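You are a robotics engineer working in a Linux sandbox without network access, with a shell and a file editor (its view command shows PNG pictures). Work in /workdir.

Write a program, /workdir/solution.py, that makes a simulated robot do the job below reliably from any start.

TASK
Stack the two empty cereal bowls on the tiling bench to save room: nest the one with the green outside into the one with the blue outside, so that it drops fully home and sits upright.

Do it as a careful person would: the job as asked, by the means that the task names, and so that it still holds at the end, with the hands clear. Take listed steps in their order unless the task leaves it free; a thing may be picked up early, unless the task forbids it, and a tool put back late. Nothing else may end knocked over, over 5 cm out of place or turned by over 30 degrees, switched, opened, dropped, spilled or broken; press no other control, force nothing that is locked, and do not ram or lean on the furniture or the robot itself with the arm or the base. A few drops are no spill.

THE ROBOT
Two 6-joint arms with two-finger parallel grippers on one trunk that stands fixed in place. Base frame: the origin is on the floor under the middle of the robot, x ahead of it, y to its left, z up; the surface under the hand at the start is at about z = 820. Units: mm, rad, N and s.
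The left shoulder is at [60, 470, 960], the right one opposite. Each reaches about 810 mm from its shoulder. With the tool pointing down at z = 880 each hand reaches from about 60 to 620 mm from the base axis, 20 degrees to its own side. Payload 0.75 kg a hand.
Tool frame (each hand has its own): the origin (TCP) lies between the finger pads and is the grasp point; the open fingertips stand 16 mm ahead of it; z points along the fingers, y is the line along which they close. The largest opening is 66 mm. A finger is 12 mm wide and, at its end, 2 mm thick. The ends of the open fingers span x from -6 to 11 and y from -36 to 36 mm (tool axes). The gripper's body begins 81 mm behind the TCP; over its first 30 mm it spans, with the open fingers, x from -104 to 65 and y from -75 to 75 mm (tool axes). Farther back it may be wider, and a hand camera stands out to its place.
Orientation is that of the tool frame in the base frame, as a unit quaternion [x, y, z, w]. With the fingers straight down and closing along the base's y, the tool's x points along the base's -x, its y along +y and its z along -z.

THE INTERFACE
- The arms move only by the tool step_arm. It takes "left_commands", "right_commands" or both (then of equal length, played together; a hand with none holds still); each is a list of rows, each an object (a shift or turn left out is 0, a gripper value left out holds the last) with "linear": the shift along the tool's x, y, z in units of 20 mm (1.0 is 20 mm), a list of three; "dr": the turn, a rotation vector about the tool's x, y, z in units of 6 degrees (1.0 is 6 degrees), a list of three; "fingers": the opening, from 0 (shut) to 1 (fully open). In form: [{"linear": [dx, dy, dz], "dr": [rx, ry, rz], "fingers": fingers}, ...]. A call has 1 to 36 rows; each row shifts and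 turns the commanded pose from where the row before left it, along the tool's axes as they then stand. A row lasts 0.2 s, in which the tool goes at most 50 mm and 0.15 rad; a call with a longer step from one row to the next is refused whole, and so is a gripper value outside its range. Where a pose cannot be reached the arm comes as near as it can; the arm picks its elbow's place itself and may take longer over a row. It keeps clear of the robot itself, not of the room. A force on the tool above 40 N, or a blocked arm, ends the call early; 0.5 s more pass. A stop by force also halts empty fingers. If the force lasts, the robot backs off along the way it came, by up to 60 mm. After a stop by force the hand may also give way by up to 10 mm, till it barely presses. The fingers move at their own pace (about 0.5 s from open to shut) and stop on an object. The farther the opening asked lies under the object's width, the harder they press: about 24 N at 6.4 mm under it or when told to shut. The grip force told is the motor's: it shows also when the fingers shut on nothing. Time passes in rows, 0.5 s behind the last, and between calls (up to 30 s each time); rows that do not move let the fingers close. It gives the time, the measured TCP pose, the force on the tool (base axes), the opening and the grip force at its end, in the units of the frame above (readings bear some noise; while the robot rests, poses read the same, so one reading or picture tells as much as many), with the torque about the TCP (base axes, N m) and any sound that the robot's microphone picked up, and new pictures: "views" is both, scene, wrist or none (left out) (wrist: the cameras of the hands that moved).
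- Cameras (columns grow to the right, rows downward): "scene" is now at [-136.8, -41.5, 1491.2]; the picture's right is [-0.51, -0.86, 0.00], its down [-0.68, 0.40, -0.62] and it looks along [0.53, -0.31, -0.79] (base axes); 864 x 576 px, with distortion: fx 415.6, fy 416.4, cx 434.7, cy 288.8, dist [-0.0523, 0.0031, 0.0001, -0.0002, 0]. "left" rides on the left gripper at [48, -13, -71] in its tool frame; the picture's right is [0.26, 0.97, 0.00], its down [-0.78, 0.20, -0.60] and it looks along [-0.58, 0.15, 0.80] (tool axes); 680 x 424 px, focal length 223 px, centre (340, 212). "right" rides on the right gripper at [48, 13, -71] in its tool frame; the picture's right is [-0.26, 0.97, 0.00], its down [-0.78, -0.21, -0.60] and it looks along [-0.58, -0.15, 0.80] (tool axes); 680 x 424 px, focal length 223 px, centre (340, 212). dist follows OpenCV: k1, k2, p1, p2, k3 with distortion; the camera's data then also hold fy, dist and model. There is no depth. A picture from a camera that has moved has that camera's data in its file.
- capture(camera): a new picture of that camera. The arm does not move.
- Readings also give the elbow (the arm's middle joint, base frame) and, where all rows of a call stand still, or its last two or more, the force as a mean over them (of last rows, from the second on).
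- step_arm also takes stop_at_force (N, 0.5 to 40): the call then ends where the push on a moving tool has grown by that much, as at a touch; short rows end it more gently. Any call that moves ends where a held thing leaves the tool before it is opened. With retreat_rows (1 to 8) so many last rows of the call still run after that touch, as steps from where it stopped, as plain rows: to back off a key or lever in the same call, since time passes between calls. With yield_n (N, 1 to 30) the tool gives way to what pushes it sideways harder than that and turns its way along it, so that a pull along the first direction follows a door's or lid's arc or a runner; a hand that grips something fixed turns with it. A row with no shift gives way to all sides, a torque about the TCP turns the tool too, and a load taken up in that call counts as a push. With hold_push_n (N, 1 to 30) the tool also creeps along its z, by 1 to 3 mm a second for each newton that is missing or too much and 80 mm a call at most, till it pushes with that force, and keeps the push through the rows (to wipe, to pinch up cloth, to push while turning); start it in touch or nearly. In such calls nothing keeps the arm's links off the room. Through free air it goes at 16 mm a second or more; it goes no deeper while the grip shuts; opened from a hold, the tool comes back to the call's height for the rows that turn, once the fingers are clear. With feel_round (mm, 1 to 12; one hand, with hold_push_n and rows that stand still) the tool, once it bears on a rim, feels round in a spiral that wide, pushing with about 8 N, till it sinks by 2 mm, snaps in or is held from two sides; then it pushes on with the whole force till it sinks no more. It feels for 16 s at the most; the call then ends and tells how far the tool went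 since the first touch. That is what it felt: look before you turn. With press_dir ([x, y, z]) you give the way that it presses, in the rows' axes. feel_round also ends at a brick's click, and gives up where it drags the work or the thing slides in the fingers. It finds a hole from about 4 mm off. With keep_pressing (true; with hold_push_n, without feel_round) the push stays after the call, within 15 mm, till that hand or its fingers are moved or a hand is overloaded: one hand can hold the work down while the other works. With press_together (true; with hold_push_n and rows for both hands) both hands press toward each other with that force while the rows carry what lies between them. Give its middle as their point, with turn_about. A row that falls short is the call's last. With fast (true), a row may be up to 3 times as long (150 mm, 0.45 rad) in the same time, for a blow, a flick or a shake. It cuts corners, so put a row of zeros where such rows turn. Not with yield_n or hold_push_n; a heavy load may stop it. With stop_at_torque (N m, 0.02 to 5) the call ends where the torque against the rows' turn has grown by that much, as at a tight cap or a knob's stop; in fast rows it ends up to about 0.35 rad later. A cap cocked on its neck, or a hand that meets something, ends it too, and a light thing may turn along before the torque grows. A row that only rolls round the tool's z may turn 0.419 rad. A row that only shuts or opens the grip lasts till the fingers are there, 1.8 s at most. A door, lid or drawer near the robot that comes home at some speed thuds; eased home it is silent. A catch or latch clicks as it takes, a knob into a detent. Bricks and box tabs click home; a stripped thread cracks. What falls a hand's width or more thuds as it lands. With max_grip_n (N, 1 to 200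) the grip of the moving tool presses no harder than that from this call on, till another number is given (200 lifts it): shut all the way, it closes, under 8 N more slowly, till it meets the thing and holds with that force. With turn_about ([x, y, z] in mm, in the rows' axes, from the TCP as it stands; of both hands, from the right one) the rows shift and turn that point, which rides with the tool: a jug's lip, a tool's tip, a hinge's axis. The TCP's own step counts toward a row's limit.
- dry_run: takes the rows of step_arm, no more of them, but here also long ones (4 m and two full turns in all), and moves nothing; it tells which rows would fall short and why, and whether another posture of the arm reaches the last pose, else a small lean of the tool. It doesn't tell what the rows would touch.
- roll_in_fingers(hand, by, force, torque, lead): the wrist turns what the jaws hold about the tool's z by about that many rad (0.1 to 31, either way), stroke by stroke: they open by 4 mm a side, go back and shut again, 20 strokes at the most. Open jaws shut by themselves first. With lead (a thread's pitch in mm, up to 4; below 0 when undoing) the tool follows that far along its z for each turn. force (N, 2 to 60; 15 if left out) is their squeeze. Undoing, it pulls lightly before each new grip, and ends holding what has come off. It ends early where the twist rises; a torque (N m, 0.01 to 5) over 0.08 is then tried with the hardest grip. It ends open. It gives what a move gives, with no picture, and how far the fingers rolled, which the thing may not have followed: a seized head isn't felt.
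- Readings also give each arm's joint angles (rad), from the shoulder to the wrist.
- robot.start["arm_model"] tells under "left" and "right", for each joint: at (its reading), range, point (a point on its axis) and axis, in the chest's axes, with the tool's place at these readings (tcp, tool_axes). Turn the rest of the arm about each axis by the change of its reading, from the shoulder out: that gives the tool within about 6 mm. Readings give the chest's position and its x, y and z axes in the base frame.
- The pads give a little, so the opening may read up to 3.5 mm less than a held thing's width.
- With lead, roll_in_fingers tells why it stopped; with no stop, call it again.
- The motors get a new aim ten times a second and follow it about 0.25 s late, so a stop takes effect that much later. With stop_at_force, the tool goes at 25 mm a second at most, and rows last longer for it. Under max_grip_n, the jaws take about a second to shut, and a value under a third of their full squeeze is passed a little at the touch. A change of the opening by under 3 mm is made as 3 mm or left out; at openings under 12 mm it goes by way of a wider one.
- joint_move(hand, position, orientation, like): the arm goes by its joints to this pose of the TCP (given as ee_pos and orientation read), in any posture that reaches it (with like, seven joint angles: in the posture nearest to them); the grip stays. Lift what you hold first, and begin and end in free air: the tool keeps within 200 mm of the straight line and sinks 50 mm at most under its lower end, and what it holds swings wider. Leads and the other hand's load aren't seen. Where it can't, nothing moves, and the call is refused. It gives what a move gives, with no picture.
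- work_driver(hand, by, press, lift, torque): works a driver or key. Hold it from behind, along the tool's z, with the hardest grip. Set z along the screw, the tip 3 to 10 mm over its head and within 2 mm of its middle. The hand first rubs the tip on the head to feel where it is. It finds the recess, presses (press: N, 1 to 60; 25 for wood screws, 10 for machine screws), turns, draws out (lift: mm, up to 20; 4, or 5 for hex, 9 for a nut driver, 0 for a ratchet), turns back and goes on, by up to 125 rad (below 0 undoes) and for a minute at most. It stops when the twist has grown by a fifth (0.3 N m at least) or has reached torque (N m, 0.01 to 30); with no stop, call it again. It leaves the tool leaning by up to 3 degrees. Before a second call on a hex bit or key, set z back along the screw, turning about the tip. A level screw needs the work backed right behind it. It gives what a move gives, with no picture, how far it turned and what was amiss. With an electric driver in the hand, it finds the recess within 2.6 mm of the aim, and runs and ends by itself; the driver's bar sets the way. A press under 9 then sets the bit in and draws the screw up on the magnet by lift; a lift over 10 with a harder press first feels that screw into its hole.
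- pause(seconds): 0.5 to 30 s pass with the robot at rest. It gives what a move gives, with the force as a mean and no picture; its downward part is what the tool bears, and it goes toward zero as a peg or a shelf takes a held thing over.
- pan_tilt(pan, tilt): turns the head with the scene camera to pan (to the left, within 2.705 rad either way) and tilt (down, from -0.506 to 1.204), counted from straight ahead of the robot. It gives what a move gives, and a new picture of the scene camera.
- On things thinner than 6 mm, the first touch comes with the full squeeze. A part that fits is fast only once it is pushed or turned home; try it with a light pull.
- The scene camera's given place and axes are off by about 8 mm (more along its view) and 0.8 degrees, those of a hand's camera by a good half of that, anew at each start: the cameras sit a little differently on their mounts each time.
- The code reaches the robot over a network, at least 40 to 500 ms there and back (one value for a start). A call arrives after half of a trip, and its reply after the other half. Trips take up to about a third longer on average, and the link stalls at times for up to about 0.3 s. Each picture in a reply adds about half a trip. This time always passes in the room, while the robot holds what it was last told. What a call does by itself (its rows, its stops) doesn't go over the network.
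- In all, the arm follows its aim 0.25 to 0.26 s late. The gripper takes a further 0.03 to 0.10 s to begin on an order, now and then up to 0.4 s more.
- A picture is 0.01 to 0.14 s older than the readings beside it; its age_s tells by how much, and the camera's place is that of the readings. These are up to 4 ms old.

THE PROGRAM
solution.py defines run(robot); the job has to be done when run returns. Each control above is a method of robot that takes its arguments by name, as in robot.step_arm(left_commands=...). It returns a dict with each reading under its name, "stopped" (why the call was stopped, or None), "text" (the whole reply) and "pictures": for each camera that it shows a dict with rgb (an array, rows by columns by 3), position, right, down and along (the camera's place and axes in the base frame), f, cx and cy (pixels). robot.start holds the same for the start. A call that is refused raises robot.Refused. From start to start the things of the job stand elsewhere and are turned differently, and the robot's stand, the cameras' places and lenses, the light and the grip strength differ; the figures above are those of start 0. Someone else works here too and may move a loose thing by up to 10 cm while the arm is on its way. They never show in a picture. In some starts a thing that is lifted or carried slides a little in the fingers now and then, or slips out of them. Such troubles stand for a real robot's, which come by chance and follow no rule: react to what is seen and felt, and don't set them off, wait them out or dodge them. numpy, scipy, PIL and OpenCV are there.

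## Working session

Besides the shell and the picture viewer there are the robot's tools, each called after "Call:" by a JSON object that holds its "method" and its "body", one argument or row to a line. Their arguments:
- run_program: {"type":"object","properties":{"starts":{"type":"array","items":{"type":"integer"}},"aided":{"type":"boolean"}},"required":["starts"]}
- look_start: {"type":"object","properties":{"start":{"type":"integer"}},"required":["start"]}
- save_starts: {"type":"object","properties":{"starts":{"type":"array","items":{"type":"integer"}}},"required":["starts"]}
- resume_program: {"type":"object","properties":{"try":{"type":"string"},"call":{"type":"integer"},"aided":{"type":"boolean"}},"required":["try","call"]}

Start 0 reads:
time: 0.0
left_ee_pos: [289.7, 9.4, 1038.0]
left_orientation: [0.001, 1.0, 0.006, -0.003]
left_force: [-0.1, -1.8, -0.1]
left_ft_torque: [0.03, 0.03, 0.06]
left_finger_gap: 66.0
left_finger_force: 0.1
left_joint angles: [1.108, 0.635, 0.0, 0.696, 0.0, 1.824, 1.105]
left_elbow: [160.9, 268.0, 1165.8]
right_ee_pos: [269.5, -230.7, 1146.3]
right_orientation: [0.0, 1.0, -0.004, -0.003]
right_force: [0.3, -0.3, 0.6]
right_ft_torque: [0.0, 0.0, 0.03]
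right_finger_gap: 66.0
right_finger_force: 0.1
right_joint angles: [0.853, -0.091, 0.0, 1.386, -0.002, 1.857, 0.852]
right_elbow: [80.9, -445.9, 1264.0]
chest position: [-0.1, 0.1, 960.1]
chest axes: [[1.0, -0.0004, 0.0], [0.0004, 1.0, 0.0], [0.0, 0.0, 1.0]]
head pan, tilt: [-0.536, 0.908]
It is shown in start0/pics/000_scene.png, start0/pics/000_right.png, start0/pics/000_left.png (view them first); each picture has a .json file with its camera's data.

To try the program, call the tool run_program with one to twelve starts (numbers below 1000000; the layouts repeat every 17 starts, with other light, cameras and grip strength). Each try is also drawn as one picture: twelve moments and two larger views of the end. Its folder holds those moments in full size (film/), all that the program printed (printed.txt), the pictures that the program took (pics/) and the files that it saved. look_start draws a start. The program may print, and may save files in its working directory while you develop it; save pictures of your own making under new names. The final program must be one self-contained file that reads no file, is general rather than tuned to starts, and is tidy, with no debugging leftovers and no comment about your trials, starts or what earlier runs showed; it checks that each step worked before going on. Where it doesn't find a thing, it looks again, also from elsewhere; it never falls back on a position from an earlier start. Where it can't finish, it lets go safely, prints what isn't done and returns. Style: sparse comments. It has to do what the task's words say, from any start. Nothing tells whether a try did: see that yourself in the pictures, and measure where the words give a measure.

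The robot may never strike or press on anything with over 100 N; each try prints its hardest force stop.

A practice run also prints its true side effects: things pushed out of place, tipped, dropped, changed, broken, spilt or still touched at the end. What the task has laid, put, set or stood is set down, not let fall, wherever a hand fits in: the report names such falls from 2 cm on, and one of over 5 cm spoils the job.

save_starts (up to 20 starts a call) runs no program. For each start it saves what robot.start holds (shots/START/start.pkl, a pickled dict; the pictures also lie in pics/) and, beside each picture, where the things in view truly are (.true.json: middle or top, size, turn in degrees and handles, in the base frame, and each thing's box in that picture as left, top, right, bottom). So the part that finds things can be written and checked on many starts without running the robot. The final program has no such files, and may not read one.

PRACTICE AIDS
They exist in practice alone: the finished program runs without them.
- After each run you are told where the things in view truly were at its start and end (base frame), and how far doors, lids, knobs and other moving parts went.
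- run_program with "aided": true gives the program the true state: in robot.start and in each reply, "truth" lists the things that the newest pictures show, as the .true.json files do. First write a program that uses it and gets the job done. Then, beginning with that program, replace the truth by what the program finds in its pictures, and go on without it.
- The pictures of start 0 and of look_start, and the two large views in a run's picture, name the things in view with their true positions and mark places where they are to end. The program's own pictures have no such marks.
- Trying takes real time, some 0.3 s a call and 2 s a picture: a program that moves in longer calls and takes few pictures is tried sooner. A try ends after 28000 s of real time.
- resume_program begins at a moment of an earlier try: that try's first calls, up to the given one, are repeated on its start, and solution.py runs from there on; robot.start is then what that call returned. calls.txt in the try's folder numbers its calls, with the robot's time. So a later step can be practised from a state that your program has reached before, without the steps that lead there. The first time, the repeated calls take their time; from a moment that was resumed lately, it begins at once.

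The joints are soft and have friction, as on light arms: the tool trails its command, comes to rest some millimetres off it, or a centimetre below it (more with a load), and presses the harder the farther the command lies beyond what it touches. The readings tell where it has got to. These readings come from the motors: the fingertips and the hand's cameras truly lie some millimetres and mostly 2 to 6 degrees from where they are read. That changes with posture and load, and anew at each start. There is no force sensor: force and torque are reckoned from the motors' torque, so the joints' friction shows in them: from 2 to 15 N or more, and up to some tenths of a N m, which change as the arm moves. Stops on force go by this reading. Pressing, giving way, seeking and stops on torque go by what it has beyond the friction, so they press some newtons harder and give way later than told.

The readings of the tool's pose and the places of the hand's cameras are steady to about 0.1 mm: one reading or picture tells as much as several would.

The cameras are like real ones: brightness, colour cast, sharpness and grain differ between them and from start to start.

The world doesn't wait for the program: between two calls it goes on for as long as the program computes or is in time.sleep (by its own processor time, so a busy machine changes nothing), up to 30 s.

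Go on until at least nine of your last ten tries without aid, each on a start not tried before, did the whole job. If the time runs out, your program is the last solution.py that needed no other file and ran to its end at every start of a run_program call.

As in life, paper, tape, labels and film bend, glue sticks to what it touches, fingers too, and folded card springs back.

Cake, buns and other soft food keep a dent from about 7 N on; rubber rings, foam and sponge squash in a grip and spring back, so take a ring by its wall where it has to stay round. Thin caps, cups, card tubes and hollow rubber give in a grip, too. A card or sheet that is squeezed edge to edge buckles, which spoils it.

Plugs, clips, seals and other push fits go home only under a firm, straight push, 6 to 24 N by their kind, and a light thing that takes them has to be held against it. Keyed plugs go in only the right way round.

```bash
cd /workdir; ls -laR . | head -50; for f in start0/pics/*.json; do echo $f; cat $f; echo; done; nproc; free -g; python3 -c "import cv2, scipy, numpy, sys; print(cv2.__version__, scipy.__version__, numpy.__version__, sys.version)"
```

```text
.:
total 16
drwxr-xr-x  4 agent agent 4096 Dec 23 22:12 .
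drwxr-xr-x 22 root  root  4096 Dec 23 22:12 ..
drwxr-xr-x  2 agent agent 4096 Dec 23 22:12 pics
drwxr-xr-x  3 agent agent 4096 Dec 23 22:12 start0

./pics:
total 8
drwxr-xr-x 2 agent agent 4096 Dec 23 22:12 .
drwxr-xr-x 4 agent agent 4096 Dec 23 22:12 ..

./start0:
total 12
drwxr-xr-x 3 agent agent 4096 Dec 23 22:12 .
drwxr-xr-x 4 agent agent 4096 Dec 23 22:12 ..
drwxr-xr-x 2 agent agent 4096 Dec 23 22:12 pics

./start0/pics:
total 1508
drwxr-xr-x 2 agent agent   4096 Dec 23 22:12 .
drwxr-xr-x 3 agent agent   4096 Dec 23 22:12 ..
-rw-r--r-- 1 agent agent    194 Jan  1  1970 000_left.json
-rw-r--r-- 1 agent agent 350610 Jan  1  1970 000_left.png
-rw-r--r-- 1 agent agent    196 Jan  1  1970 000_right.json
-rw-r--r-- 1 agent agent 404215 Jan  1  1970 000_right.png
-rw-r--r-- 1 agent agent    277 Jan  1  1970 000_scene.json
-rw-r--r-- 1 agent agent 764265 Jan  1  1970 000_scene.png
start0/pics/000_left.json
{"position": [242.3, -3.6, 1109.0], "right": [-0.2518, 0.9677, 0.0133], "down": [0.7798, 0.1948, 0.5949], "along": [0.5731, 0.1601, -0.8036], "f": 223.4, "cx": 340.0, "cy": 212.0, "age_s": 0.09}
start0/pics/000_right.json
{"position": [221.9, -217.2, 1217.4], "right": [0.2577, 0.9662, -0.0099], "down": [0.778, -0.2014, 0.5951], "along": [0.573, -0.161, -0.8035], "f": 223.4, "cx": 340.0, "cy": 212.0, "age_s": 0.101}
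start0/pics/000_scene.json
{"position": [-136.8, -41.5, 1491.2], "right": [-0.5106, -0.8598, 0.0], "down": [-0.6777, 0.4025, -0.6154], "along": [0.5291, -0.3142, -0.7882], "f": 415.6, "cx": 434.7, "cy": 288.8, "fy": 416.4, "dist": [-0.0523, 0.0031, 0.0001, -0.0002, 0], "model": "radial", "age_s": 0.106}
2
               total        used        free      shared  buff/cache   available
Mem:               3           0           3           0           0           3
Swap:              0           0           0
4.12.0 1.16.1 2.3.5 3.13.15 (main, Aug  5 2026, 12:25:43) [GCC 15.3.0]
```

View /workdir/start0/pics/000_scene.png

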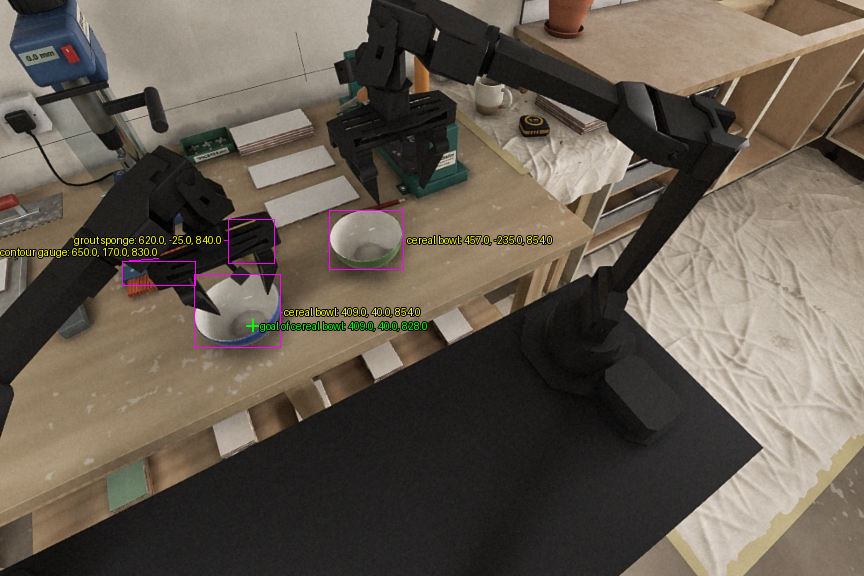

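View /workdir/start0/pics/000_left.png

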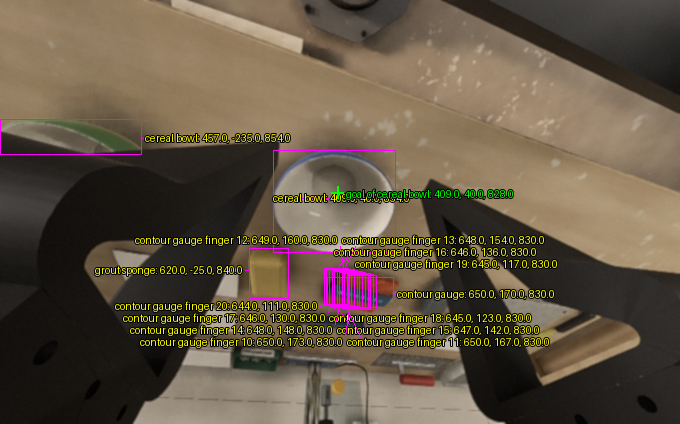

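View /workdir/start0/pics/000_right.png

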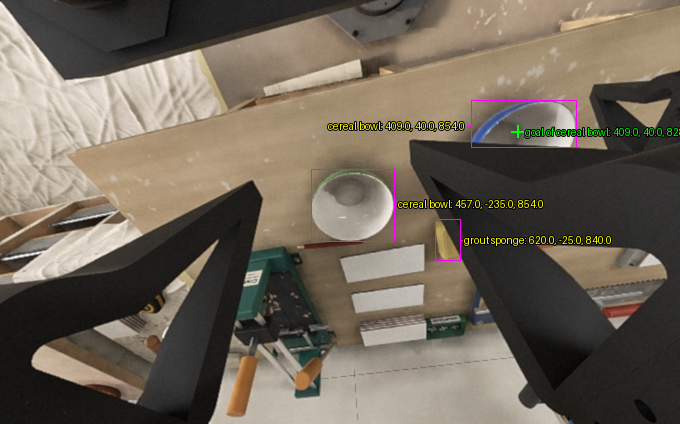

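Call:
{"method": "save_starts", "body": {
  "starts": [0,1,2,3,4,5,6,7,8,9,10,11,12,13,14,15,16]
}}

```text
shots/0: start.pkl, pics/000_scene.true.json, pics/000_right.true.json, pics/000_left.true.json
shots/1: start.pkl, pics/000_scene.true.json, pics/000_right.true.json, pics/000_left.true.json
shots/2: start.pkl, pics/000_scene.true.json, pics/000_right.true.json, pics/000_left.true.json
shots/3: start.pkl, pics/000_scene.true.json, pics/000_right.true.json, pics/000_left.true.json
shots/4: start.pkl, pics/000_scene.true.json, pics/000_right.true.json, pics/000_left.true.json
shots/5: start.pkl, pics/000_scene.true.json, pics/000_right.true.json, pics/000_left.true.json
shots/6: start.pkl, pics/000_scene.true.json, pics/000_right.true.json, pics/000_left.true.json
shots/7: start.pkl, pics/000_scene.true.json, pics/000_right.true.json, pics/000_left.true.json
shots/8: start.pkl, pics/000_scene.true.json, pics/000_right.true.json, pics/000_left.true.json
shots/9: start.pkl, pics/000_scene.true.json, pics/000_right.true.json, pics/000_left.true.json
shots/10: start.pkl, pics/000_scene.true.json, pics/000_right.true.json, pics/000_left.true.json
shots/11: start.pkl, pics/000_scene.true.json, pics/000_right.true.json, pics/000_left.true.json
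shots/12: start.pkl, pics/000_scene.true.json, pics/000_right.true.json, pics/000_left.true.json
shots/13: start.pkl, pics/000_scene.true.json, pics/000_right.true.json, pics/000_left.true.json
shots/14: start.pkl, pics/000_scene.true.json, pics/000_right.true.json, pics/000_left.true.json
shots/15: start.pkl, pics/000_scene.true.json, pics/000_right.true.json, pics/000_left.true.json
shots/16: start.pkl, pics/000_scene.true.json, pics/000_right.true.json, pics/000_left.true.json
```

```bash
cd /workdir; cat shots/0/pics/000_scene.true.json | head -c 2500; echo; python3 -c "
import pickle, json, numpy as np
s=pickle.load(open('shots/0/start.pkl','rb'))
for k,v in s.items():
    if k=='pictures':
        for c,p in v.items():
            print(c,{a:(b if a!='rgb' else b.shape) for a,b in p.items()})
    else: print(k,repr(v))
for i in range(17):
    s=pickle.load(open(f'shots/{i}/start.pkl','rb'))
    t=json.load(open(f'shots/{i}/pics/000_scene.true.json'))
    print(i, s['left_ee_pos'], s['right_ee_pos'], s.get('head pan, tilt'))
    ts = t if isinstance(t,list) else t.get('things',t)
    for o in ts:
        if 'finger' not in str(o): print('   ',o)
"
```

```text
{"time_s": 0.0, "things": [{"name": "cereal bowl", "centre": [457.0, -235.0, 854.0], "size": [150.0, 148.0, 68.0], "yaw": -63.0, "tilt": 0, "foot_top_z": [820.0, 888.0], "box": [329, 210, 403, 269]}, {"name": "cereal bowl", "top": [409.0, 40.0, 828.0], "size": [54.0, 54.0], "yaw": -135.0}, {"name": "cereal bowl", "centre": [409.0, 40.0, 854.0], "size": [150.0, 148.0, 68.0], "yaw": -135.0, "tilt": 0, "foot_top_z": [820.0, 888.0], "box": [194, 274, 280, 347]}, {"name": "grout sponge", "centre": [620.0, -25.0, 840.0], "corners": [[572.0, -60.0, 845.0], [675.0, -45.0, 845.0], [668.0, 9.0, 845.0], [565.0, -5.0, 845.0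]], "top_z": 860.0, "box": [228, 219, 274, 263]}, {"name": "contour gauge finger 20", "centre": [644.0, 111.0, 830.0], "moves": "slides", "axis": [0.99, -0.1, 0.0], "now": -0.0, "shut_open": [-36.0, 36.0]}, {"name": "contour gauge finger 19", "centre": [645.0, 117.0, 830.0], "moves": "slides", "axis": [0.99, -0.1, 0.0], "now": -0.0, "shut_open": [-36.0, 36.0]}, {"name": "contour gauge finger 18", "centre": [645.0, 123.0, 830.0], "moves": "slides", "axis": [0.99, -0.1, 0.0], "now": -0.0, "shut_open": [-36.0, 36.0]}, {"name": "contour gauge finger 17", "centre": [646.0, 130.0, 830.0], "moves": "slides", "axis": [0.99, -0.1, 0.0], "now": -0.0, "shut_open": [-36.0, 36.0]}, {"name": "contour gauge finger 16", "centre": [646.0, 136.0, 830.0], "moves": "slides", "axis": [0.99, -0.1, 0.0], "now": -0.0, "shut_open": [-36.0, 36.0]}, {"name": "contour gauge finger 15", "centre": [647.0, 142.0, 830.0], "moves": "slides", "axis": [0.99, -0.1, 0.0], "now": -0.0, "shut_open": [-36.0, 36.0]}, {"name": "contour gauge finger 14", "centre": [648.0, 148.0, 830.0], "moves": "slides", "axis": [0.99, -0.1, 0.0], "now": -0.0, "shut_open": [-36.0, 36.0]}, {"name": "contour gauge finger 13", "centre": [648.0, 154.0, 830.0], "moves": "slides", "axis": [0.99, -0.1, 0.0], "now": -0.0, "shut_open": [-36.0, 36.0]}, {"name": "contour gauge finger 12", "centre": [649.0, 160.0, 830.0], "moves": "slides", "axis": [0.99, -0.1, 0.0], "now": -0.0, "shut_open": [-36.0, 36.0]}, {"name": "contour gauge finger 11", "centre": [650.0, 167.0, 830.0], "moves": "slides", "axis": [0.99, -0.1, 0.0], "now": -0.0, "shut_open": [-36.0, 36.0]}, {"name": "contour gauge", "centre": [650.0, 170.0, 830.0], "size": [140.0, 40.0, 20.0], "yaw": -96.0, "tilt": 0, "foot_top_z": [820.0, 840.0], "box": [122, 261, 195, 285]}, {"name":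 "contour gauge finger 10", "centre": [650.0, 173.0, 830.0], "moves": "slides", 
stopped None
text 'time: 0.0\nleft_ee_pos: [289.7, 9.4, 1038.0]\nleft_orientation: [0.001, 1.0, 0.006, -0.003]\nleft_force: [-0.1, -1.8, -0.1]\nleft_ft_torque: [0.03, 0.03, 0.06]\nleft_finger_gap: 66.0\nleft_finger_force: 0.1\nleft_joint angles: [1.108, 0.635, 0.0, 0.696, 0.0, 1.824, 1.105]\nleft_elbow: [160.9, 268.0, 1165.8]\nright_ee_pos: [269.5, -230.7, 1146.3]\nright_orientation: [0.0, 1.0, -0.004, -0.003]\nright_force: [0.3, -0.3, 0.6]\nright_ft_torque: [0.0, 0.0, 0.03]\nright_finger_gap: 66.0\nright_finger_force: 0.1\nright_joint angles: [0.853, -0.091, 0.0, 1.386, -0.002, 1.857, 0.852]\nright_elbow: [80.9, -445.9, 1264.0]\nchest position: [-0.1, 0.1, 960.1]\nchest axes: [[1.0, -0.0004, 0.0], [0.0004, 1.0, 0.0], [0.0, 0.0, 1.0]]\nhead pan, tilt: [-0.536, 0.908]'
time 0.0
left_ee_pos [289.7, 9.4, 1038.0]
left_orientation [0.001, 1.0, 0.006, -0.003]
left_force [-0.1, -1.8, -0.1]
left_ft_torque [0.03, 0.03, 0.06]
left_finger_gap 66.0
left_finger_force 0.1
left_joint angles [1.108, 0.635, 0.0, 0.696, 0.0, 1.824, 1.105]
left_elbow [160.9, 268.0, 1165.8]
right_ee_pos [269.5, -230.7, 1146.3]
right_orientation [0.0, 1.0, -0.004, -0.003]
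right_force [0.3, -0.3, 0.6]
right_ft_torque [0.0, 0.0, 0.03]
right_finger_gap 66.0
right_finger_force 0.1
right_joint angles [0.853, -0.091, 0.0, 1.386, -0.002, 1.857, 0.852]
right_elbow [80.9, -445.9, 1264.0]
chest position [-0.1, 0.1, 960.1]
chest axes [[1.0, -0.0004, 0.0], [0.0004, 1.0, 0.0], [0.0, 0.0, 1.0]]
head pan, tilt [-0.536, 0.908]
scene {'position': array([-136.8,  -41.5, 1491.2]), 'right': array([-0.5106, -0.8598,  0.    ]), 'down': array([-0.6777,  0.4025, -0.6154]), 'along': array([ 0.5291, -0.3142, -0.7882]), 'f': 415.6, 'cx': 434.7, 'cy': 288.8, 'fy': 416.4, 'dist': array([-0.0523,  0.0031,  0.0001, -0.0002,  0.    ]), 'model': 'radial', 'age_s': 0.106, 'rgb': (576, 864, 3)}
right {'position': array([ 221.9, -217.2, 1217.4]), 'right': array([ 0.2577,  0.9662, -0.0099]), 'down': array([ 0.778 , -0.2014,  0.5951]), 'along': array([ 0.573 , -0.161 , -0.8035]), 'f': 223.4, 'cx': 340.0, 'cy': 212.0, 'age_s': 0.101, 'rgb': (424, 680, 3)}
left {'position': array([ 242.3,   -3.6, 1109. ]), 'right': array([-0.2518,  0.9677,  0.0133]), 'down': array([0.7798, 0.1948, 0.5949]), 'along': array([ 0.5731,  0.1601, -0.8036]), 'f': 223.4, 'cx': 340.0, 'cy': 212.0, 'age_s': 0.09, 'rgb': (424, 680, 3)}
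arm_model {'left': {'at': [1.10794, 0.63495, 0.0, 0.69586, 0.0007, 1.82439, 1.10514], 'range': [[-3.05433, 3.05433], [-1.81514, 1.22173], [0.0, 0.0], [0.03491, 3.10669], [-3.05433, 3.05433], [-1.8326, 2.19911], [-3.05433, 3.05433]], 'point': [[60.0, 470.0, -48.1], [60.0, 470.0, 0.0], [60.0, 470.0, 0.0], [160.9, 267.9, 206.2], [247.6, 94.0, 253.7], [291.0, 7.1, 277.5], [290.3, 8.4, 172.8]], 'axis': [[0.0, 0.0, -1.0], [0.8948, 0.4465, 0.0], [0.0, 0.0, 0.0], [0.8948, 0.4465, 0.0], [-0.4337, 0.8691, -0.2377], [0.8948, 0.4464, -0.0007], [0.0068, -0.012, 0.9999]], 'slides': [False, False, False, False, False, False, False], 'tcp': [289.7, 9.5, 77.8], 'tool_axes': [[-1.0, 0.0022, 0.006], [0.0023, 0.9999, 0.0119], [-0.006, 0.012, -0.9999]]}, 'right': {'at': [0.85364, -0.09163, 0.0, 1.38666, -0.00209, 1.85755, 0.85207], 'range': [[-3.05433, 3.05433], [-1.81514, 1.22173], [0.0, 0.0], [0.03491, 3.10669], [-3.05433, 3.05433], [-1.8326, 2.19911], [-3.05433, 3.05433]], 'point': [[60.0, -470.0, -48.0], [60.0, -470.0, 0.0], [60.0, -470.0, 0.0], [80.9, -446.0, 304.2], [207.4, -301.0, 358.7], [270.7, -228.4, 385.9], [270.1, -229.4, 281.1]], 'axis': [[0.0, 0.0, 1.0], [-0.7536, 0.6573, 0.0], [0.0, 0.0, 0.0], [-0.7536, 0.6573, 0.0], [0.6324, 0.7252, 0.2723], [-0.7533, 0.6577, -0.0019], [-0.0057, -0.0095, -0.9999]], 'slides': [False, False, False, False, False, False, False], 'tcp': [269.6, -230.3, 186.2], 'tool_axes': [[-1.0, -0.0002, 0.0049], [-0.0002, 1.0, -0.0095], [-0.0049, -0.0095, -0.9999]]}}
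0 [289.7, 9.4, 1038.0] [269.5, -230.7, 1146.3] [-0.536, 0.908]
    {'name': 'cereal bowl', 'centre': [457.0, -235.0, 854.0], 'size': [150.0, 148.0, 68.0], 'yaw': -63.0, 'tilt': 0, 'foot_top_z': [820.0, 888.0], 'box': [329, 210, 403, 269]}
    {'name': 'cereal bowl', 'top': [409.0, 40.0, 828.0], 'size': [54.0, 54.0], 'yaw': -135.0}
    {'name': 'cereal bowl', 'centre': [409.0, 40.0, 854.0], 'size': [150.0, 148.0, 68.0], 'yaw': -135.0, 'tilt': 0, 'foot_top_z': [820.0, 888.0], 'box': [194, 274, 280, 347]}
    {'name': 'grout sponge', 'centre': [620.0, -25.0, 840.0], 'corners': [[572.0, -60.0, 845.0], [675.0, -45.0, 845.0], [668.0, 9.0, 845.0], [565.0, -5.0, 845.0]], 'top_z': 860.0, 'box': [228, 219, 274, 263]}
    {'name': 'contour gauge', 'centre': [650.0, 170.0, 830.0], 'size': [140.0, 40.0, 20.0], 'yaw': -96.0, 'tilt': 0, 'foot_top_z': [820.0, 840.0], 'box': [122, 261, 195, 285]}
1 [282.8, 64.3, 1064.3] [318.0, -156.5, 1039.5] [-0.428, 0.766]
    {'name': 'cereal bowl', 'centre': [351.0, -106.0, 854.0], 'size': [150.0, 148.0, 68.0], 'yaw': 76.0, 'tilt': 0, 'foot_top_z': [820.0, 888.0], 'box': [329, 323, 403, 387]}
    {'name': 'cereal bowl', 'top': [452.0, 111.0, 828.0], 'size': [54.0, 54.0], 'yaw': 175.0}
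    {'name': 'cereal bowl', 'centre': [452.0, 111.0, 854.0], 'size': [150.0, 148.0, 68.0], 'yaw': 175.0, 'tilt': 0, 'foot_top_z': [820.0, 888.0], 'box': [214, 321, 290, 385]}
    {'name': 'carpenter pencil', 'centre': [590.0, -259.0, 824.0], 'size': [158.0, 12.0, 8.0], 'yaw': -96.0, 'tilt': 0, 'foot_top_z': [820.0, 827.0], 'box': [369, 275, 428, 290]}
    {'name': 'grout sponge', 'centre': [620.0, 25.0, 840.0], 'corners': [[572.0, -10.0, 845.0], [675.0, 5.0, 845.0], [668.0, 59.0, 845.0], [565.0, 45.0, 845.0]], 'top_z': 860.0, 'box': [271, 281, 307, 320]}
    {'name': 'wall tile', 'centre': [691.0, -140.0, 824.0], 'size': [210.0, 100.0, 7.0], 'yaw': -89.0, 'tilt': 0, 'foot_top_z': [820.0, 827.0], 'box': [305, 258, 374, 294]}
2 [282.6, 66.4, 1078.7] [302.5, -184.6, 1129.9] [-0.009, 0.768]
    {'name': 'cereal bowl', 'centre': [376.0, -203.0, 854.0], 'size': [150.0, 148.0, 68.0], 'yaw': 131.0, 'tilt': 0, 'foot_top_z': [820.0, 888.0], 'box': [503, 318, 587, 389]}
    {'name': 'cereal bowl', 'top': [504.0, 173.0, 828.0], 'size': [54.0, 54.0], 'yaw': 82.0}
    {'name': 'cereal bowl', 'centre': [504.0, 173.0, 854.0], 'size': [150.0, 148.0, 68.0], 'yaw': 82.0, 'tilt': 0, 'foot_top_z': [820.0, 888.0], 'box': [306, 284, 382, 334]}
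    {'name': 'grout sponge', 'centre': [620.0, 25.0, 840.0], 'corners': [[572.0, -9.0, 845.0], [675.0, 5.0, 845.0], [668.0, 59.0, 845.0], [565.0, 45.0, 845.0]], 'top_z': 860.0, 'box': [404, 271, 436, 298]}
    {'name': 'carpenter pencil', 'centre': [590.0, -259.0, 824.0], 'size': [158.0, 12.0, 8.0], 'yaw': -96.0, 'tilt': 0, 'foot_top_z': [820.0, 827.0], 'box': [511, 286, 583, 296]}
3 [333.6, 119.4, 1038.9] [327.0, -136.2, 1038.8] [-0.145, 0.883]
    {'name': 'cereal bowl', 'centre': [437.0, -98.0, 854.0], 'size': [150.0, 148.0, 68.0], 'yaw': -86.0, 'tilt': 0, 'foot_top_z': [820.0, 888.0], 'box': [404, 241, 477, 300]}
    {'name': 'cereal bowl', 'top': [521.0, 150.0, 828.0], 'size': [54.0, 54.0], 'yaw': 173.0}
    {'name': 'cereal bowl', 'centre': [521.0, 150.0, 854.0], 'size': [150.0, 148.0, 68.0], 'yaw': 173.0, 'tilt': 0, 'foot_top_z': [820.0, 888.0], 'box': [288, 233, 355, 283]}
    {'name': 'grout sponge', 'centre': [620.0, 25.0, 840.0], 'corners': [[572.0, -10.0, 845.0], [675.0, 5.0, 845.0], [668.0, 59.0, 845.0], [565.0, 45.0, 845.0]], 'top_z': 860.0, 'box': [362, 210, 395, 251]}
    {'name': 'carpenter pencil', 'centre': [590.0, -259.0, 824.0], 'size': [158.0, 12.0, 8.0], 'yaw': -96.0, 'tilt': 0, 'foot_top_z': [820.0, 827.0], 'box': [463, 228, 528, 235]}
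    {'name': 'contour gauge', 'centre': [650.0, 220.0, 830.0], 'size': [140.0, 40.0, 20.0], 'yaw': -96.0, 'tilt': 0, 'foot_top_z': [820.0, 840.0]}
4 [288.3, 32.9, 1037.8] [294.7, -196.9, 1108.5] [-0.284, 0.695]
    {'name': 'cereal bowl', 'centre': [432.0, -203.0, 854.0], 'size': [150.0, 148.0, 68.0], 'yaw': 137.0, 'tilt': 0, 'foot_top_z': [820.0, 888.0], 'box': [411, 311, 477, 365]}
    {'name': 'cereal bowl', 'top': [509.0, 108.0, 828.0], 'size': [54.0, 54.0], 'yaw': 4.0}
    {'name': 'cereal bowl', 'centre': [509.0, 108.0, 854.0], 'size': [150.0, 148.0, 68.0], 'yaw': 4.0, 'tilt': 0, 'foot_top_z': [820.0, 888.0], 'box': [269, 312, 337, 367]}
    {'name': 'grout sponge', 'centre': [620.0, -75.0, 840.0], 'corners': [[572.0, -110.0, 845.0], [675.0, -95.0, 845.0], [668.0, -41.0, 845.0], [565.0, -55.0, 845.0]], 'top_z': 860.0, 'box': [362, 287, 395, 324]}
    {'name': 'contour gauge', 'centre': [650.0, 120.0, 830.0], 'size': [140.0, 40.0, 20.0], 'yaw': -96.0, 'tilt': 0, 'foot_top_z': [820.0, 840.0], 'box': [290, 311, 308, 315]}
    {'name': 'carpenter pencil', 'centre': [590.0, -359.0, 824.0], 'size': [158.0, 12.0, 8.0], 'yaw': -96.0, 'tilt': 0, 'foot_top_z': [820.0, 827.0], 'box': [453, 295, 510, 304]}
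5 [277.9, 83.1, 1085.2] [375.0, -261.6, 1063.5] [-0.279, 1.014]
    {'name': 'cereal bowl', 'centre': [434.0, -157.0, 854.0], 'size': [150.0, 148.0, 68.0], 'yaw': -156.0, 'tilt': 0, 'foot_top_z': [820.0, 888.0], 'box': [389, 180, 457, 235]}
    {'name': 'cereal bowl', 'top': [448.0, 83.0, 828.0], 'size': [54.0, 54.0], 'yaw': 65.0}
    {'name': 'cereal bowl', 'centre': [448.0, 83.0, 854.0], 'size': [150.0, 148.0, 68.0], 'yaw': 65.0, 'tilt': 0, 'foot_top_z': [820.0, 888.0], 'box': [279, 197, 349, 256]}
    {'name': 'carpenter pencil', 'centre': [590.0, -309.0, 824.0], 'size': [158.0, 12.0, 8.0], 'yaw': -96.0, 'tilt': 0, 'foot_top_z': [820.0, 827.0], 'box': [434, 162, 494, 173]}
    {'name': 'tile cutter scoring handle', 'centre': [675.0, -490.0, 1051.0], 'handles': [[675.0, -490.0, 1065.0]], 'moves': 'slides', 'axis': [0.0, 0.0, -1.0], 'now': -0.0, 'shut_open': [0.0, 4.0], 'box': [523, 66, 530, 77]}
    {'name': 'tile cutter carriage', 'centre': [675.0, -490.0, 960.0], 'handles': [[675.0, -490.0, 966.0]], 'moves': 'slides', 'axis': [1.0, 0.0, 0.0], 'now': 0.0, 'shut_open': [0.0, 205.0], 'box': [504, 73, 544, 97]}
    {'name': 'wall tile', 'centre': [691.0, -190.0, 824.0], 'size': [210.0, 100.0, 7.0], 'yaw': -89.0, 'tilt': 0, 'foot_top_z': [820.0, 827.0], 'box': [369, 133, 453, 173]}
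    {'name': 'grout sponge', 'centre': [620.0, -25.0, 840.0], 'corners': [[572.0, -59.0, 845.0], [675.0, -45.0, 845.0], [668.0, 9.0, 845.0], [565.0, -5.0, 845.0]], 'top_z': 860.0, 'box': [336, 156, 373, 197]}
6 [270.2, 107.0, 1064.2] [324.2, -142.7, 1038.9] [-0.202, 0.902]
    {'name': 'cereal bowl', 'centre': [437.0, -154.0, 854.0], 'size': [150.0, 148.0, 68.0], 'yaw': -45.0, 'tilt': 0, 'foot_top_z': [820.0, 888.0], 'box': [407, 231, 479, 291]}
    {'name': 'cereal bowl', 'top': [433.0, 168.0, 828.0], 'size': [54.0, 54.0], 'yaw': 0.0}
    {'name': 'cereal bowl', 'centre': [433.0, 168.0, 854.0], 'size': [150.0, 148.0, 68.0], 'yaw': 0.0, 'tilt': 0, 'foot_top_z': [820.0, 888.0], 'box': [247, 255, 324, 319]}
    {'name': 'grout sponge', 'centre': [670.0, -25.0, 840.0], 'corners': [[622.0, -59.0, 845.0], [725.0, -45.0, 845.0], [718.0, 9.0, 845.0], [615.0, -5.0, 845.0]], 'top_z': 860.0, 'box': [355, 192, 390, 231]}
    {'name': 'carpenter pencil', 'centre': [640.0, -309.0, 824.0], 'size': [158.0, 12.0, 8.0], 'yaw': -96.0, 'tilt': 0, 'foot_top_z': [820.0, 827.0], 'box': [455, 203, 517, 212]}
7 [271.6, 102.0, 1074.0] [314.0, -164.2, 1039.7] [0.215, 0.911]
    {'name': 'cereal bowl', 'centre': [384.0, -143.0, 854.0], 'size': [150.0, 148.0, 68.0], 'yaw': 68.0, 'tilt': 0, 'foot_top_z': [820.0, 888.0], 'box': [538, 264, 616, 329]}
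    {'name': 'cereal bowl', 'top': [508.0, 127.0, 828.0], 'size': [54.0, 54.0], 'yaw': 16.0}
    {'name': 'cereal bowl', 'centre': [508.0, 127.0, 854.0], 'size': [150.0, 148.0, 68.0], 'yaw': 16.0, 'tilt': 0, 'foot_top_z': [820.0, 888.0], 'box': [420, 212, 486, 262]}
    {'name': 'carpenter pencil', 'centre': [590.0, -309.0, 824.0], 'size': [158.0, 12.0, 8.0], 'yaw': -96.0, 'tilt': 0, 'foot_top_z': [820.0, 827.0], 'box': [605, 243, 676, 261]}
    {'name': 'grout sponge', 'centre': [620.0, -25.0, 840.0], 'corners': [[572.0, -59.0, 845.0], [675.0, -45.0, 845.0], [668.0, 9.0, 845.0], [565.0, -5.0, 845.0]], 'top_z': 860.0, 'box': [508, 202, 537, 242]}
    {'name': 'wall tile', 'centre': [691.0, -190.0, 824.0], 'size': [210.0, 100.0, 7.0], 'yaw': -89.0, 'tilt': 0, 'foot_top_z': [820.0, 827.0], 'box': [546, 198, 624, 231]}
8 [286.7, 46.6, 1087.6] [297.4, -191.9, 1115.7] [-0.496, 1.011]
    {'name': 'cereal bowl', 'centre': [388.0, -212.0, 854.0], 'size': [150.0, 148.0, 68.0], 'yaw': -91.0, 'tilt': 0, 'foot_top_z': [820.0, 888.0], 'box': [341, 194, 413, 255]}
    {'name': 'cereal bowl', 'top': [500.0, 86.0, 828.0], 'size': [54.0, 54.0], 'yaw': -44.0}
    {'name': 'cereal bowl', 'centre': [500.0, 86.0, 854.0], 'size': [150.0, 148.0, 68.0], 'yaw': -44.0, 'tilt': 0, 'foot_top_z': [820.0, 888.0], 'box': [186, 209, 261, 272]}
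9 [288.6, 28.3, 1065.4] [379.1, -261.6, 1062.7] [-0.11, 0.747]
    {'name': 'cereal bowl', 'centre': [416.0, -239.0, 854.0], 'size': [150.0, 148.0, 68.0], 'yaw': 17.0, 'tilt': 0, 'foot_top_z': [820.0, 888.0], 'box': [493, 300, 577, 370]}
    {'name': 'cereal bowl', 'top': [431.0, 88.0, 828.0], 'size': [54.0, 54.0], 'yaw': -142.0}
    {'name': 'cereal bowl', 'centre': [431.0, 88.0, 854.0], 'size': [150.0, 148.0, 68.0], 'yaw': -142.0, 'tilt': 0, 'foot_top_z': [820.0, 888.0], 'box': [308, 307, 393, 379]}
    {'name': 'carpenter pencil', 'centre': [590.0, -309.0, 824.0], 'size': [158.0, 12.0, 8.0], 'yaw': -96.0, 'tilt': 0, 'foot_top_z': [820.0, 827.0], 'box': [505, 284, 579, 290]}
    {'name': 'tile cutter scoring handle', 'centre': [675.0, -490.0, 1051.0], 'handles': [[675.0, -490.0, 1065.0]], 'moves': 'slides', 'axis': [0.0, 0.0, -1.0], 'now': -0.0, 'shut_open': [0.0, 4.0], 'box': [621, 190, 630, 199]}
    {'name': 'tile cutter carriage', 'centre': [675.0, -490.0, 960.0], 'handles': [[675.0, -490.0, 966.0]], 'moves': 'slides', 'axis': [1.0, 0.0, 0.0], 'now': 0.0, 'shut_open': [0.0, 205.0], 'box': [601, 192, 647, 213]}
    {'name': 'wall tile', 'centre': [691.0, -190.0, 824.0], 'size': [210.0, 100.0, 7.0], 'yaw': -89.0, 'tilt': 0, 'foot_top_z': [820.0, 827.0], 'box': [431, 244, 529, 279]}
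    {'name': 'grout sponge', 'centre': [620.0, -25.0, 840.0], 'corners': [[572.0, -59.0, 845.0], [675.0, -45.0, 845.0], [668.0, 9.0, 845.0], [565.0, -5.0, 845.0]], 'top_z': 860.0, 'box': [392, 259, 429, 304]}
10 [348.6, 64.1, 1038.0] [290.7, -202.3, 1106.1] [-0.421, 1.0]
    {'name': 'cereal bowl', 'centre': [453.0, -172.0, 854.0], 'size': [150.0, 148.0, 68.0], 'yaw': 134.0, 'tilt': 0, 'foot_top_z': [820.0, 888.0], 'box': [332, 161, 411, 227]}
    {'name': 'cereal bowl', 'top': [393.0, 89.0, 828.0], 'size': [54.0, 54.0], 'yaw': -12.0}
    {'name': 'cereal bowl', 'centre': [393.0, 89.0, 854.0], 'size': [150.0, 148.0, 68.0], 'yaw': -12.0, 'tilt': 0, 'foot_top_z': [820.0, 888.0], 'box': [195, 226, 285, 303]}
    {'name': 'grout sponge', 'centre': [620.0, -75.0, 840.0], 'corners': [[572.0, -110.0, 845.0], [675.0, -95.0, 845.0], [668.0, -41.0, 845.0], [565.0, -55.0, 845.0]], 'top_z': 860.0, 'box': [281, 143, 329, 192]}
    {'name': 'contour gauge', 'centre': [650.0, 120.0, 830.0], 'size': [140.0, 40.0, 20.0], 'yaw': -96.0, 'tilt': 0, 'foot_top_z': [820.0, 840.0], 'box': [178, 174, 242, 202]}
11 [335.6, 113.2, 1038.8] [402.2, -302.7, 1074.7] [-0.314, 0.763]
    {'name': 'cereal bowl', 'centre': [347.0, -140.0, 854.0], 'size': [150.0, 148.0, 68.0], 'yaw': 91.0, 'tilt': 0, 'foot_top_z': [820.0, 888.0], 'box': [366, 324, 445, 391]}
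    {'name': 'cereal bowl', 'top': [452.0, 109.0, 828.0], 'size': [54.0, 54.0], 'yaw': -73.0}
    {'name': 'cereal bowl', 'centre': [452.0, 109.0, 854.0], 'size': [150.0, 148.0, 68.0], 'yaw': -73.0, 'tilt': 0, 'foot_top_z': [820.0, 888.0], 'box': [228, 314, 308, 379]}
    {'name': 'carpenter pencil', 'centre': [590.0, -309.0, 824.0], 'size': [158.0, 12.0, 8.0], 'yaw': -96.0, 'tilt': 0, 'foot_top_z': [820.0, 827.0], 'box': [415, 274, 478, 285]}
    {'name': 'tile cutter scoring handle', 'centre': [675.0, -490.0, 1051.0], 'handles': [[675.0, -490.0, 1065.0]], 'moves': 'slides', 'axis': [0.0, 0.0, -1.0], 'now': -0.0, 'shut_open': [0.0, 4.0], 'box': [498, 161, 517, 232]}
    {'name': 'tile cutter carriage', 'centre': [675.0, -490.0, 960.0], 'handles': [[675.0, -490.0, 966.0]], 'moves': 'slides', 'axis': [1.0, 0.0, 0.0], 'now': 0.0, 'shut_open': [0.0, 205.0]}
    {'name': 'grout sponge', 'centre': [620.0, -25.0, 840.0], 'corners': [[572.0, -59.0, 845.0], [675.0, -45.0, 845.0], [668.0, 9.0, 845.0], [565.0, -5.0, 845.0]], 'top_z': 860.0, 'box': [312, 269, 349, 311]}
12 [349.3, 59.4, 1037.3] [343.2, -239.5, 1080.6] [-0.209, 0.742]
    {'name': 'cereal bowl', 'centre': [401.0, -250.0, 854.0], 'size': [150.0, 148.0, 68.0], 'yaw': 48.0, 'tilt': 0, 'foot_top_z': [820.0, 888.0], 'box': [454, 301, 535, 369]}
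    {'name': 'cereal bowl', 'top': [418.0, 136.0, 828.0], 'size': [54.0, 54.0], 'yaw': 66.0}
    {'name': 'cereal bowl', 'centre': [418.0, 136.0, 854.0], 'size': [150.0, 148.0, 68.0], 'yaw': 66.0, 'tilt': 0, 'foot_top_z': [820.0, 888.0], 'box': [236, 325, 324, 400]}
    {'name': 'grout sponge', 'centre': [620.0, -25.0, 840.0], 'corners': [[572.0, -59.0, 845.0], [675.0, -45.0, 845.0], [668.0, 9.0, 845.0], [565.0, -5.0, 845.0]], 'top_z': 860.0, 'box': [350, 266, 384, 312]}
    {'name': 'carpenter pencil', 'centre': [590.0, -309.0, 824.0], 'size': [158.0, 12.0, 8.0], 'yaw': -96.0, 'tilt': 0, 'foot_top_z': [820.0, 827.0], 'box': [457, 279, 526, 289]}
    {'name': 'contour gauge', 'centre': [650.0, 170.0, 830.0], 'size': [140.0, 40.0, 20.0], 'yaw': -96.0, 'tilt': 0, 'foot_top_z': [820.0, 840.0], 'box': [239, 289, 307, 307]}
13 [336.0, 112.4, 1038.2] [357.0, -218.0, 1039.5] [0.023, 0.977]
    {'name': 'cereal bowl', 'centre': [412.0, -162.0, 854.0], 'size': [150.0, 148.0, 68.0], 'yaw': 170.0, 'tilt': 0, 'foot_top_z': [820.0, 888.0], 'box': [493, 192, 580, 264]}
    {'name': 'cereal bowl', 'top': [540.0, 122.0, 828.0], 'size': [54.0, 54.0], 'yaw': -179.0}
    {'name': 'cereal bowl', 'centre': [540.0, 122.0, 854.0], 'size': [150.0, 148.0, 68.0], 'yaw': -179.0, 'tilt': 0, 'foot_top_z': [820.0, 888.0], 'box': [340, 155, 419, 209]}
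    {'name': 'carpenter pencil', 'centre': [640.0, -309.0, 824.0], 'size': [158.0, 12.0, 8.0], 'yaw': -96.0, 'tilt': 0, 'foot_top_z': [820.0, 827.0], 'box': [551, 158, 622, 169]}
    {'name': 'grout sponge', 'centre': [670.0, -25.0, 840.0], 'corners': [[622.0, -59.0, 845.0], [725.0, -45.0, 845.0], [718.0, 9.0, 845.0], [615.0, -5.0, 845.0]], 'top_z': 860.0, 'box': [438, 125, 474, 170]}
    {'name': 'contour gauge', 'centre': [700.0, 170.0, 830.0], 'size': [140.0, 40.0, 20.0], 'yaw': -96.0, 'tilt': 0, 'foot_top_z': [820.0, 840.0]}
    {'name': 'wall tile', 'centre': [741.0, -190.0, 824.0], 'size': [210.0, 100.0, 7.0], 'yaw': -89.0, 'tilt': 0, 'foot_top_z': [820.0, 827.0], 'box': [480, 117, 572, 148]}
14 [289.3, 22.4, 1037.2] [389.1, -363.9, 1116.1] [-0.288, 0.698]
    {'name': 'cereal bowl', 'centre': [395.0, -192.0, 854.0], 'size': [150.0, 148.0, 68.0], 'yaw': 45.0, 'tilt': 0, 'foot_top_z': [820.0, 888.0], 'box': [408, 325, 482, 388]}
    {'name': 'cereal bowl', 'top': [343.0, 35.0, 828.0], 'size': [54.0, 54.0], 'yaw': -94.0}
    {'name': 'cereal bowl', 'centre': [343.0, 35.0, 854.0], 'size': [150.0, 148.0, 68.0], 'yaw': -94.0, 'tilt': 0, 'foot_top_z': [820.0, 888.0], 'box': [292, 366, 375, 442]}
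    {'name': 'tile cutter scoring handle', 'centre': [625.0, -540.0, 1051.0], 'handles': [[625.0, -540.0, 1065.0]], 'moves': 'slides', 'axis': [0.0, 0.0, -1.0], 'now': -0.0, 'shut_open': [0.0, 4.0], 'box': [542, 181, 569, 264]}
    {'name': 'carpenter pencil', 'centre': [540.0, -359.0, 824.0], 'size': [158.0, 12.0, 8.0], 'yaw': -96.0, 'tilt': 0, 'foot_top_z': [820.0, 827.0], 'box': [461, 306, 524, 317]}
    {'name': 'tile cutter carriage', 'centre': [625.0, -540.0, 960.0], 'handles': [[625.0, -540.0, 966.0]], 'moves': 'slides', 'axis': [1.0, 0.0, 0.0], 'now': 0.0, 'shut_open': [0.0, 205.0], 'box': [532, 222, 557, 256]}
    {'name': 'grout sponge', 'centre': [570.0, -75.0, 840.0], 'corners': [[522.0, -110.0, 845.0], [625.0, -95.0, 845.0], [618.0, -41.0, 845.0], [515.0, -55.0, 845.0]], 'top_z': 860.0, 'box': [357, 300, 395, 343]}
15 [296.5, 194.7, 1106.3] [348.8, -60.1, 1037.8] [0.14, 0.962]
    {'name': 'cereal bowl', 'centre': [401.0, -12.0, 854.0], 'size': [150.0, 148.0, 68.0], 'yaw': -22.0, 'tilt': 0, 'foot_top_z': [820.0, 888.0], 'box': [449, 206, 534, 278]}
    {'name': 'cereal bowl', 'top': [491.0, 226.0, 828.0], 'size': [54.0, 54.0], 'yaw': -171.0}
    {'name': 'cereal bowl', 'centre': [491.0, 226.0, 854.0], 'size': [150.0, 148.0, 68.0], 'yaw': -171.0, 'tilt': 0, 'foot_top_z': [820.0, 888.0], 'box': [330, 162, 409, 226]}
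    {'name': 'grout sponge', 'centre': [670.0, 25.0, 840.0], 'corners': [[622.0, -10.0, 845.0], [725.0, 5.0, 845.0], [718.0, 59.0, 845.0], [615.0, 45.0, 845.0]], 'top_z': 860.0, 'box': [465, 136, 494, 180]}
    {'name': 'carpenter pencil', 'centre': [640.0, -259.0, 824.0], 'size': [158.0, 12.0, 8.0], 'yaw': -96.0, 'tilt': 0, 'foot_top_z': [820.0, 827.0], 'box': [582, 177, 652, 194]}
16 [343.9, 82.6, 1038.0] [303.1, -183.6, 1130.7] [-0.351, 0.808]
    {'name': 'cereal bowl', 'centre': [426.0, -173.0, 854.0], 'size': [150.0, 148.0, 68.0], 'yaw': -65.0, 'tilt': 0, 'foot_top_z': [820.0, 888.0], 'box': [364, 264, 450, 336]}
    {'name': 'cereal bowl', 'top': [406.0, 43.0, 828.0], 'size': [54.0, 54.0], 'yaw': -24.0}
    {'name': 'cereal bowl', 'centre': [406.0, 43.0, 854.0], 'size': [150.0, 148.0, 68.0], 'yaw': -24.0, 'tilt': 0, 'foot_top_z': [820.0, 888.0], 'box': [235, 303, 330, 384]}
    {'name': 'contour gauge', 'centre': [700.0, 120.0, 830.0], 'size': [140.0, 40.0, 20.0], 'yaw': -96.0, 'tilt': 0, 'foot_top_z': [820.0, 840.0]}
    {'name': 'grout sponge', 'centre': [670.0, -75.0, 840.0], 'corners': [[622.0, -109.0, 845.0], [725.0, -95.0, 845.0], [718.0, -41.0, 845.0], [615.0, -55.0, 845.0]], 'top_z': 860.0, 'box': [305, 217, 350, 265]}
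```

```bash
cd /workdir; mkdir -p viz; python3 -c "
import cv2, numpy as np
for k in range(3):
    ims=[]
    for i in range(k*6,k*6+6):
        if i<17:
            im=cv2.imread(f'shots/{i}/pics/000_scene.png'); cv2.putText(im,str(i),(10,40),0,1.3,(0,0,255),3)
        else: im=np.zeros((576,864,3),np.uint8)
        ims.append(im)
    cv2.imwrite(f'viz/scenes{k}.png',np.vstack([np.hstack(ims[j:j+2]) for j in (0,2,4)]))
"
```

```text
(no output)
```

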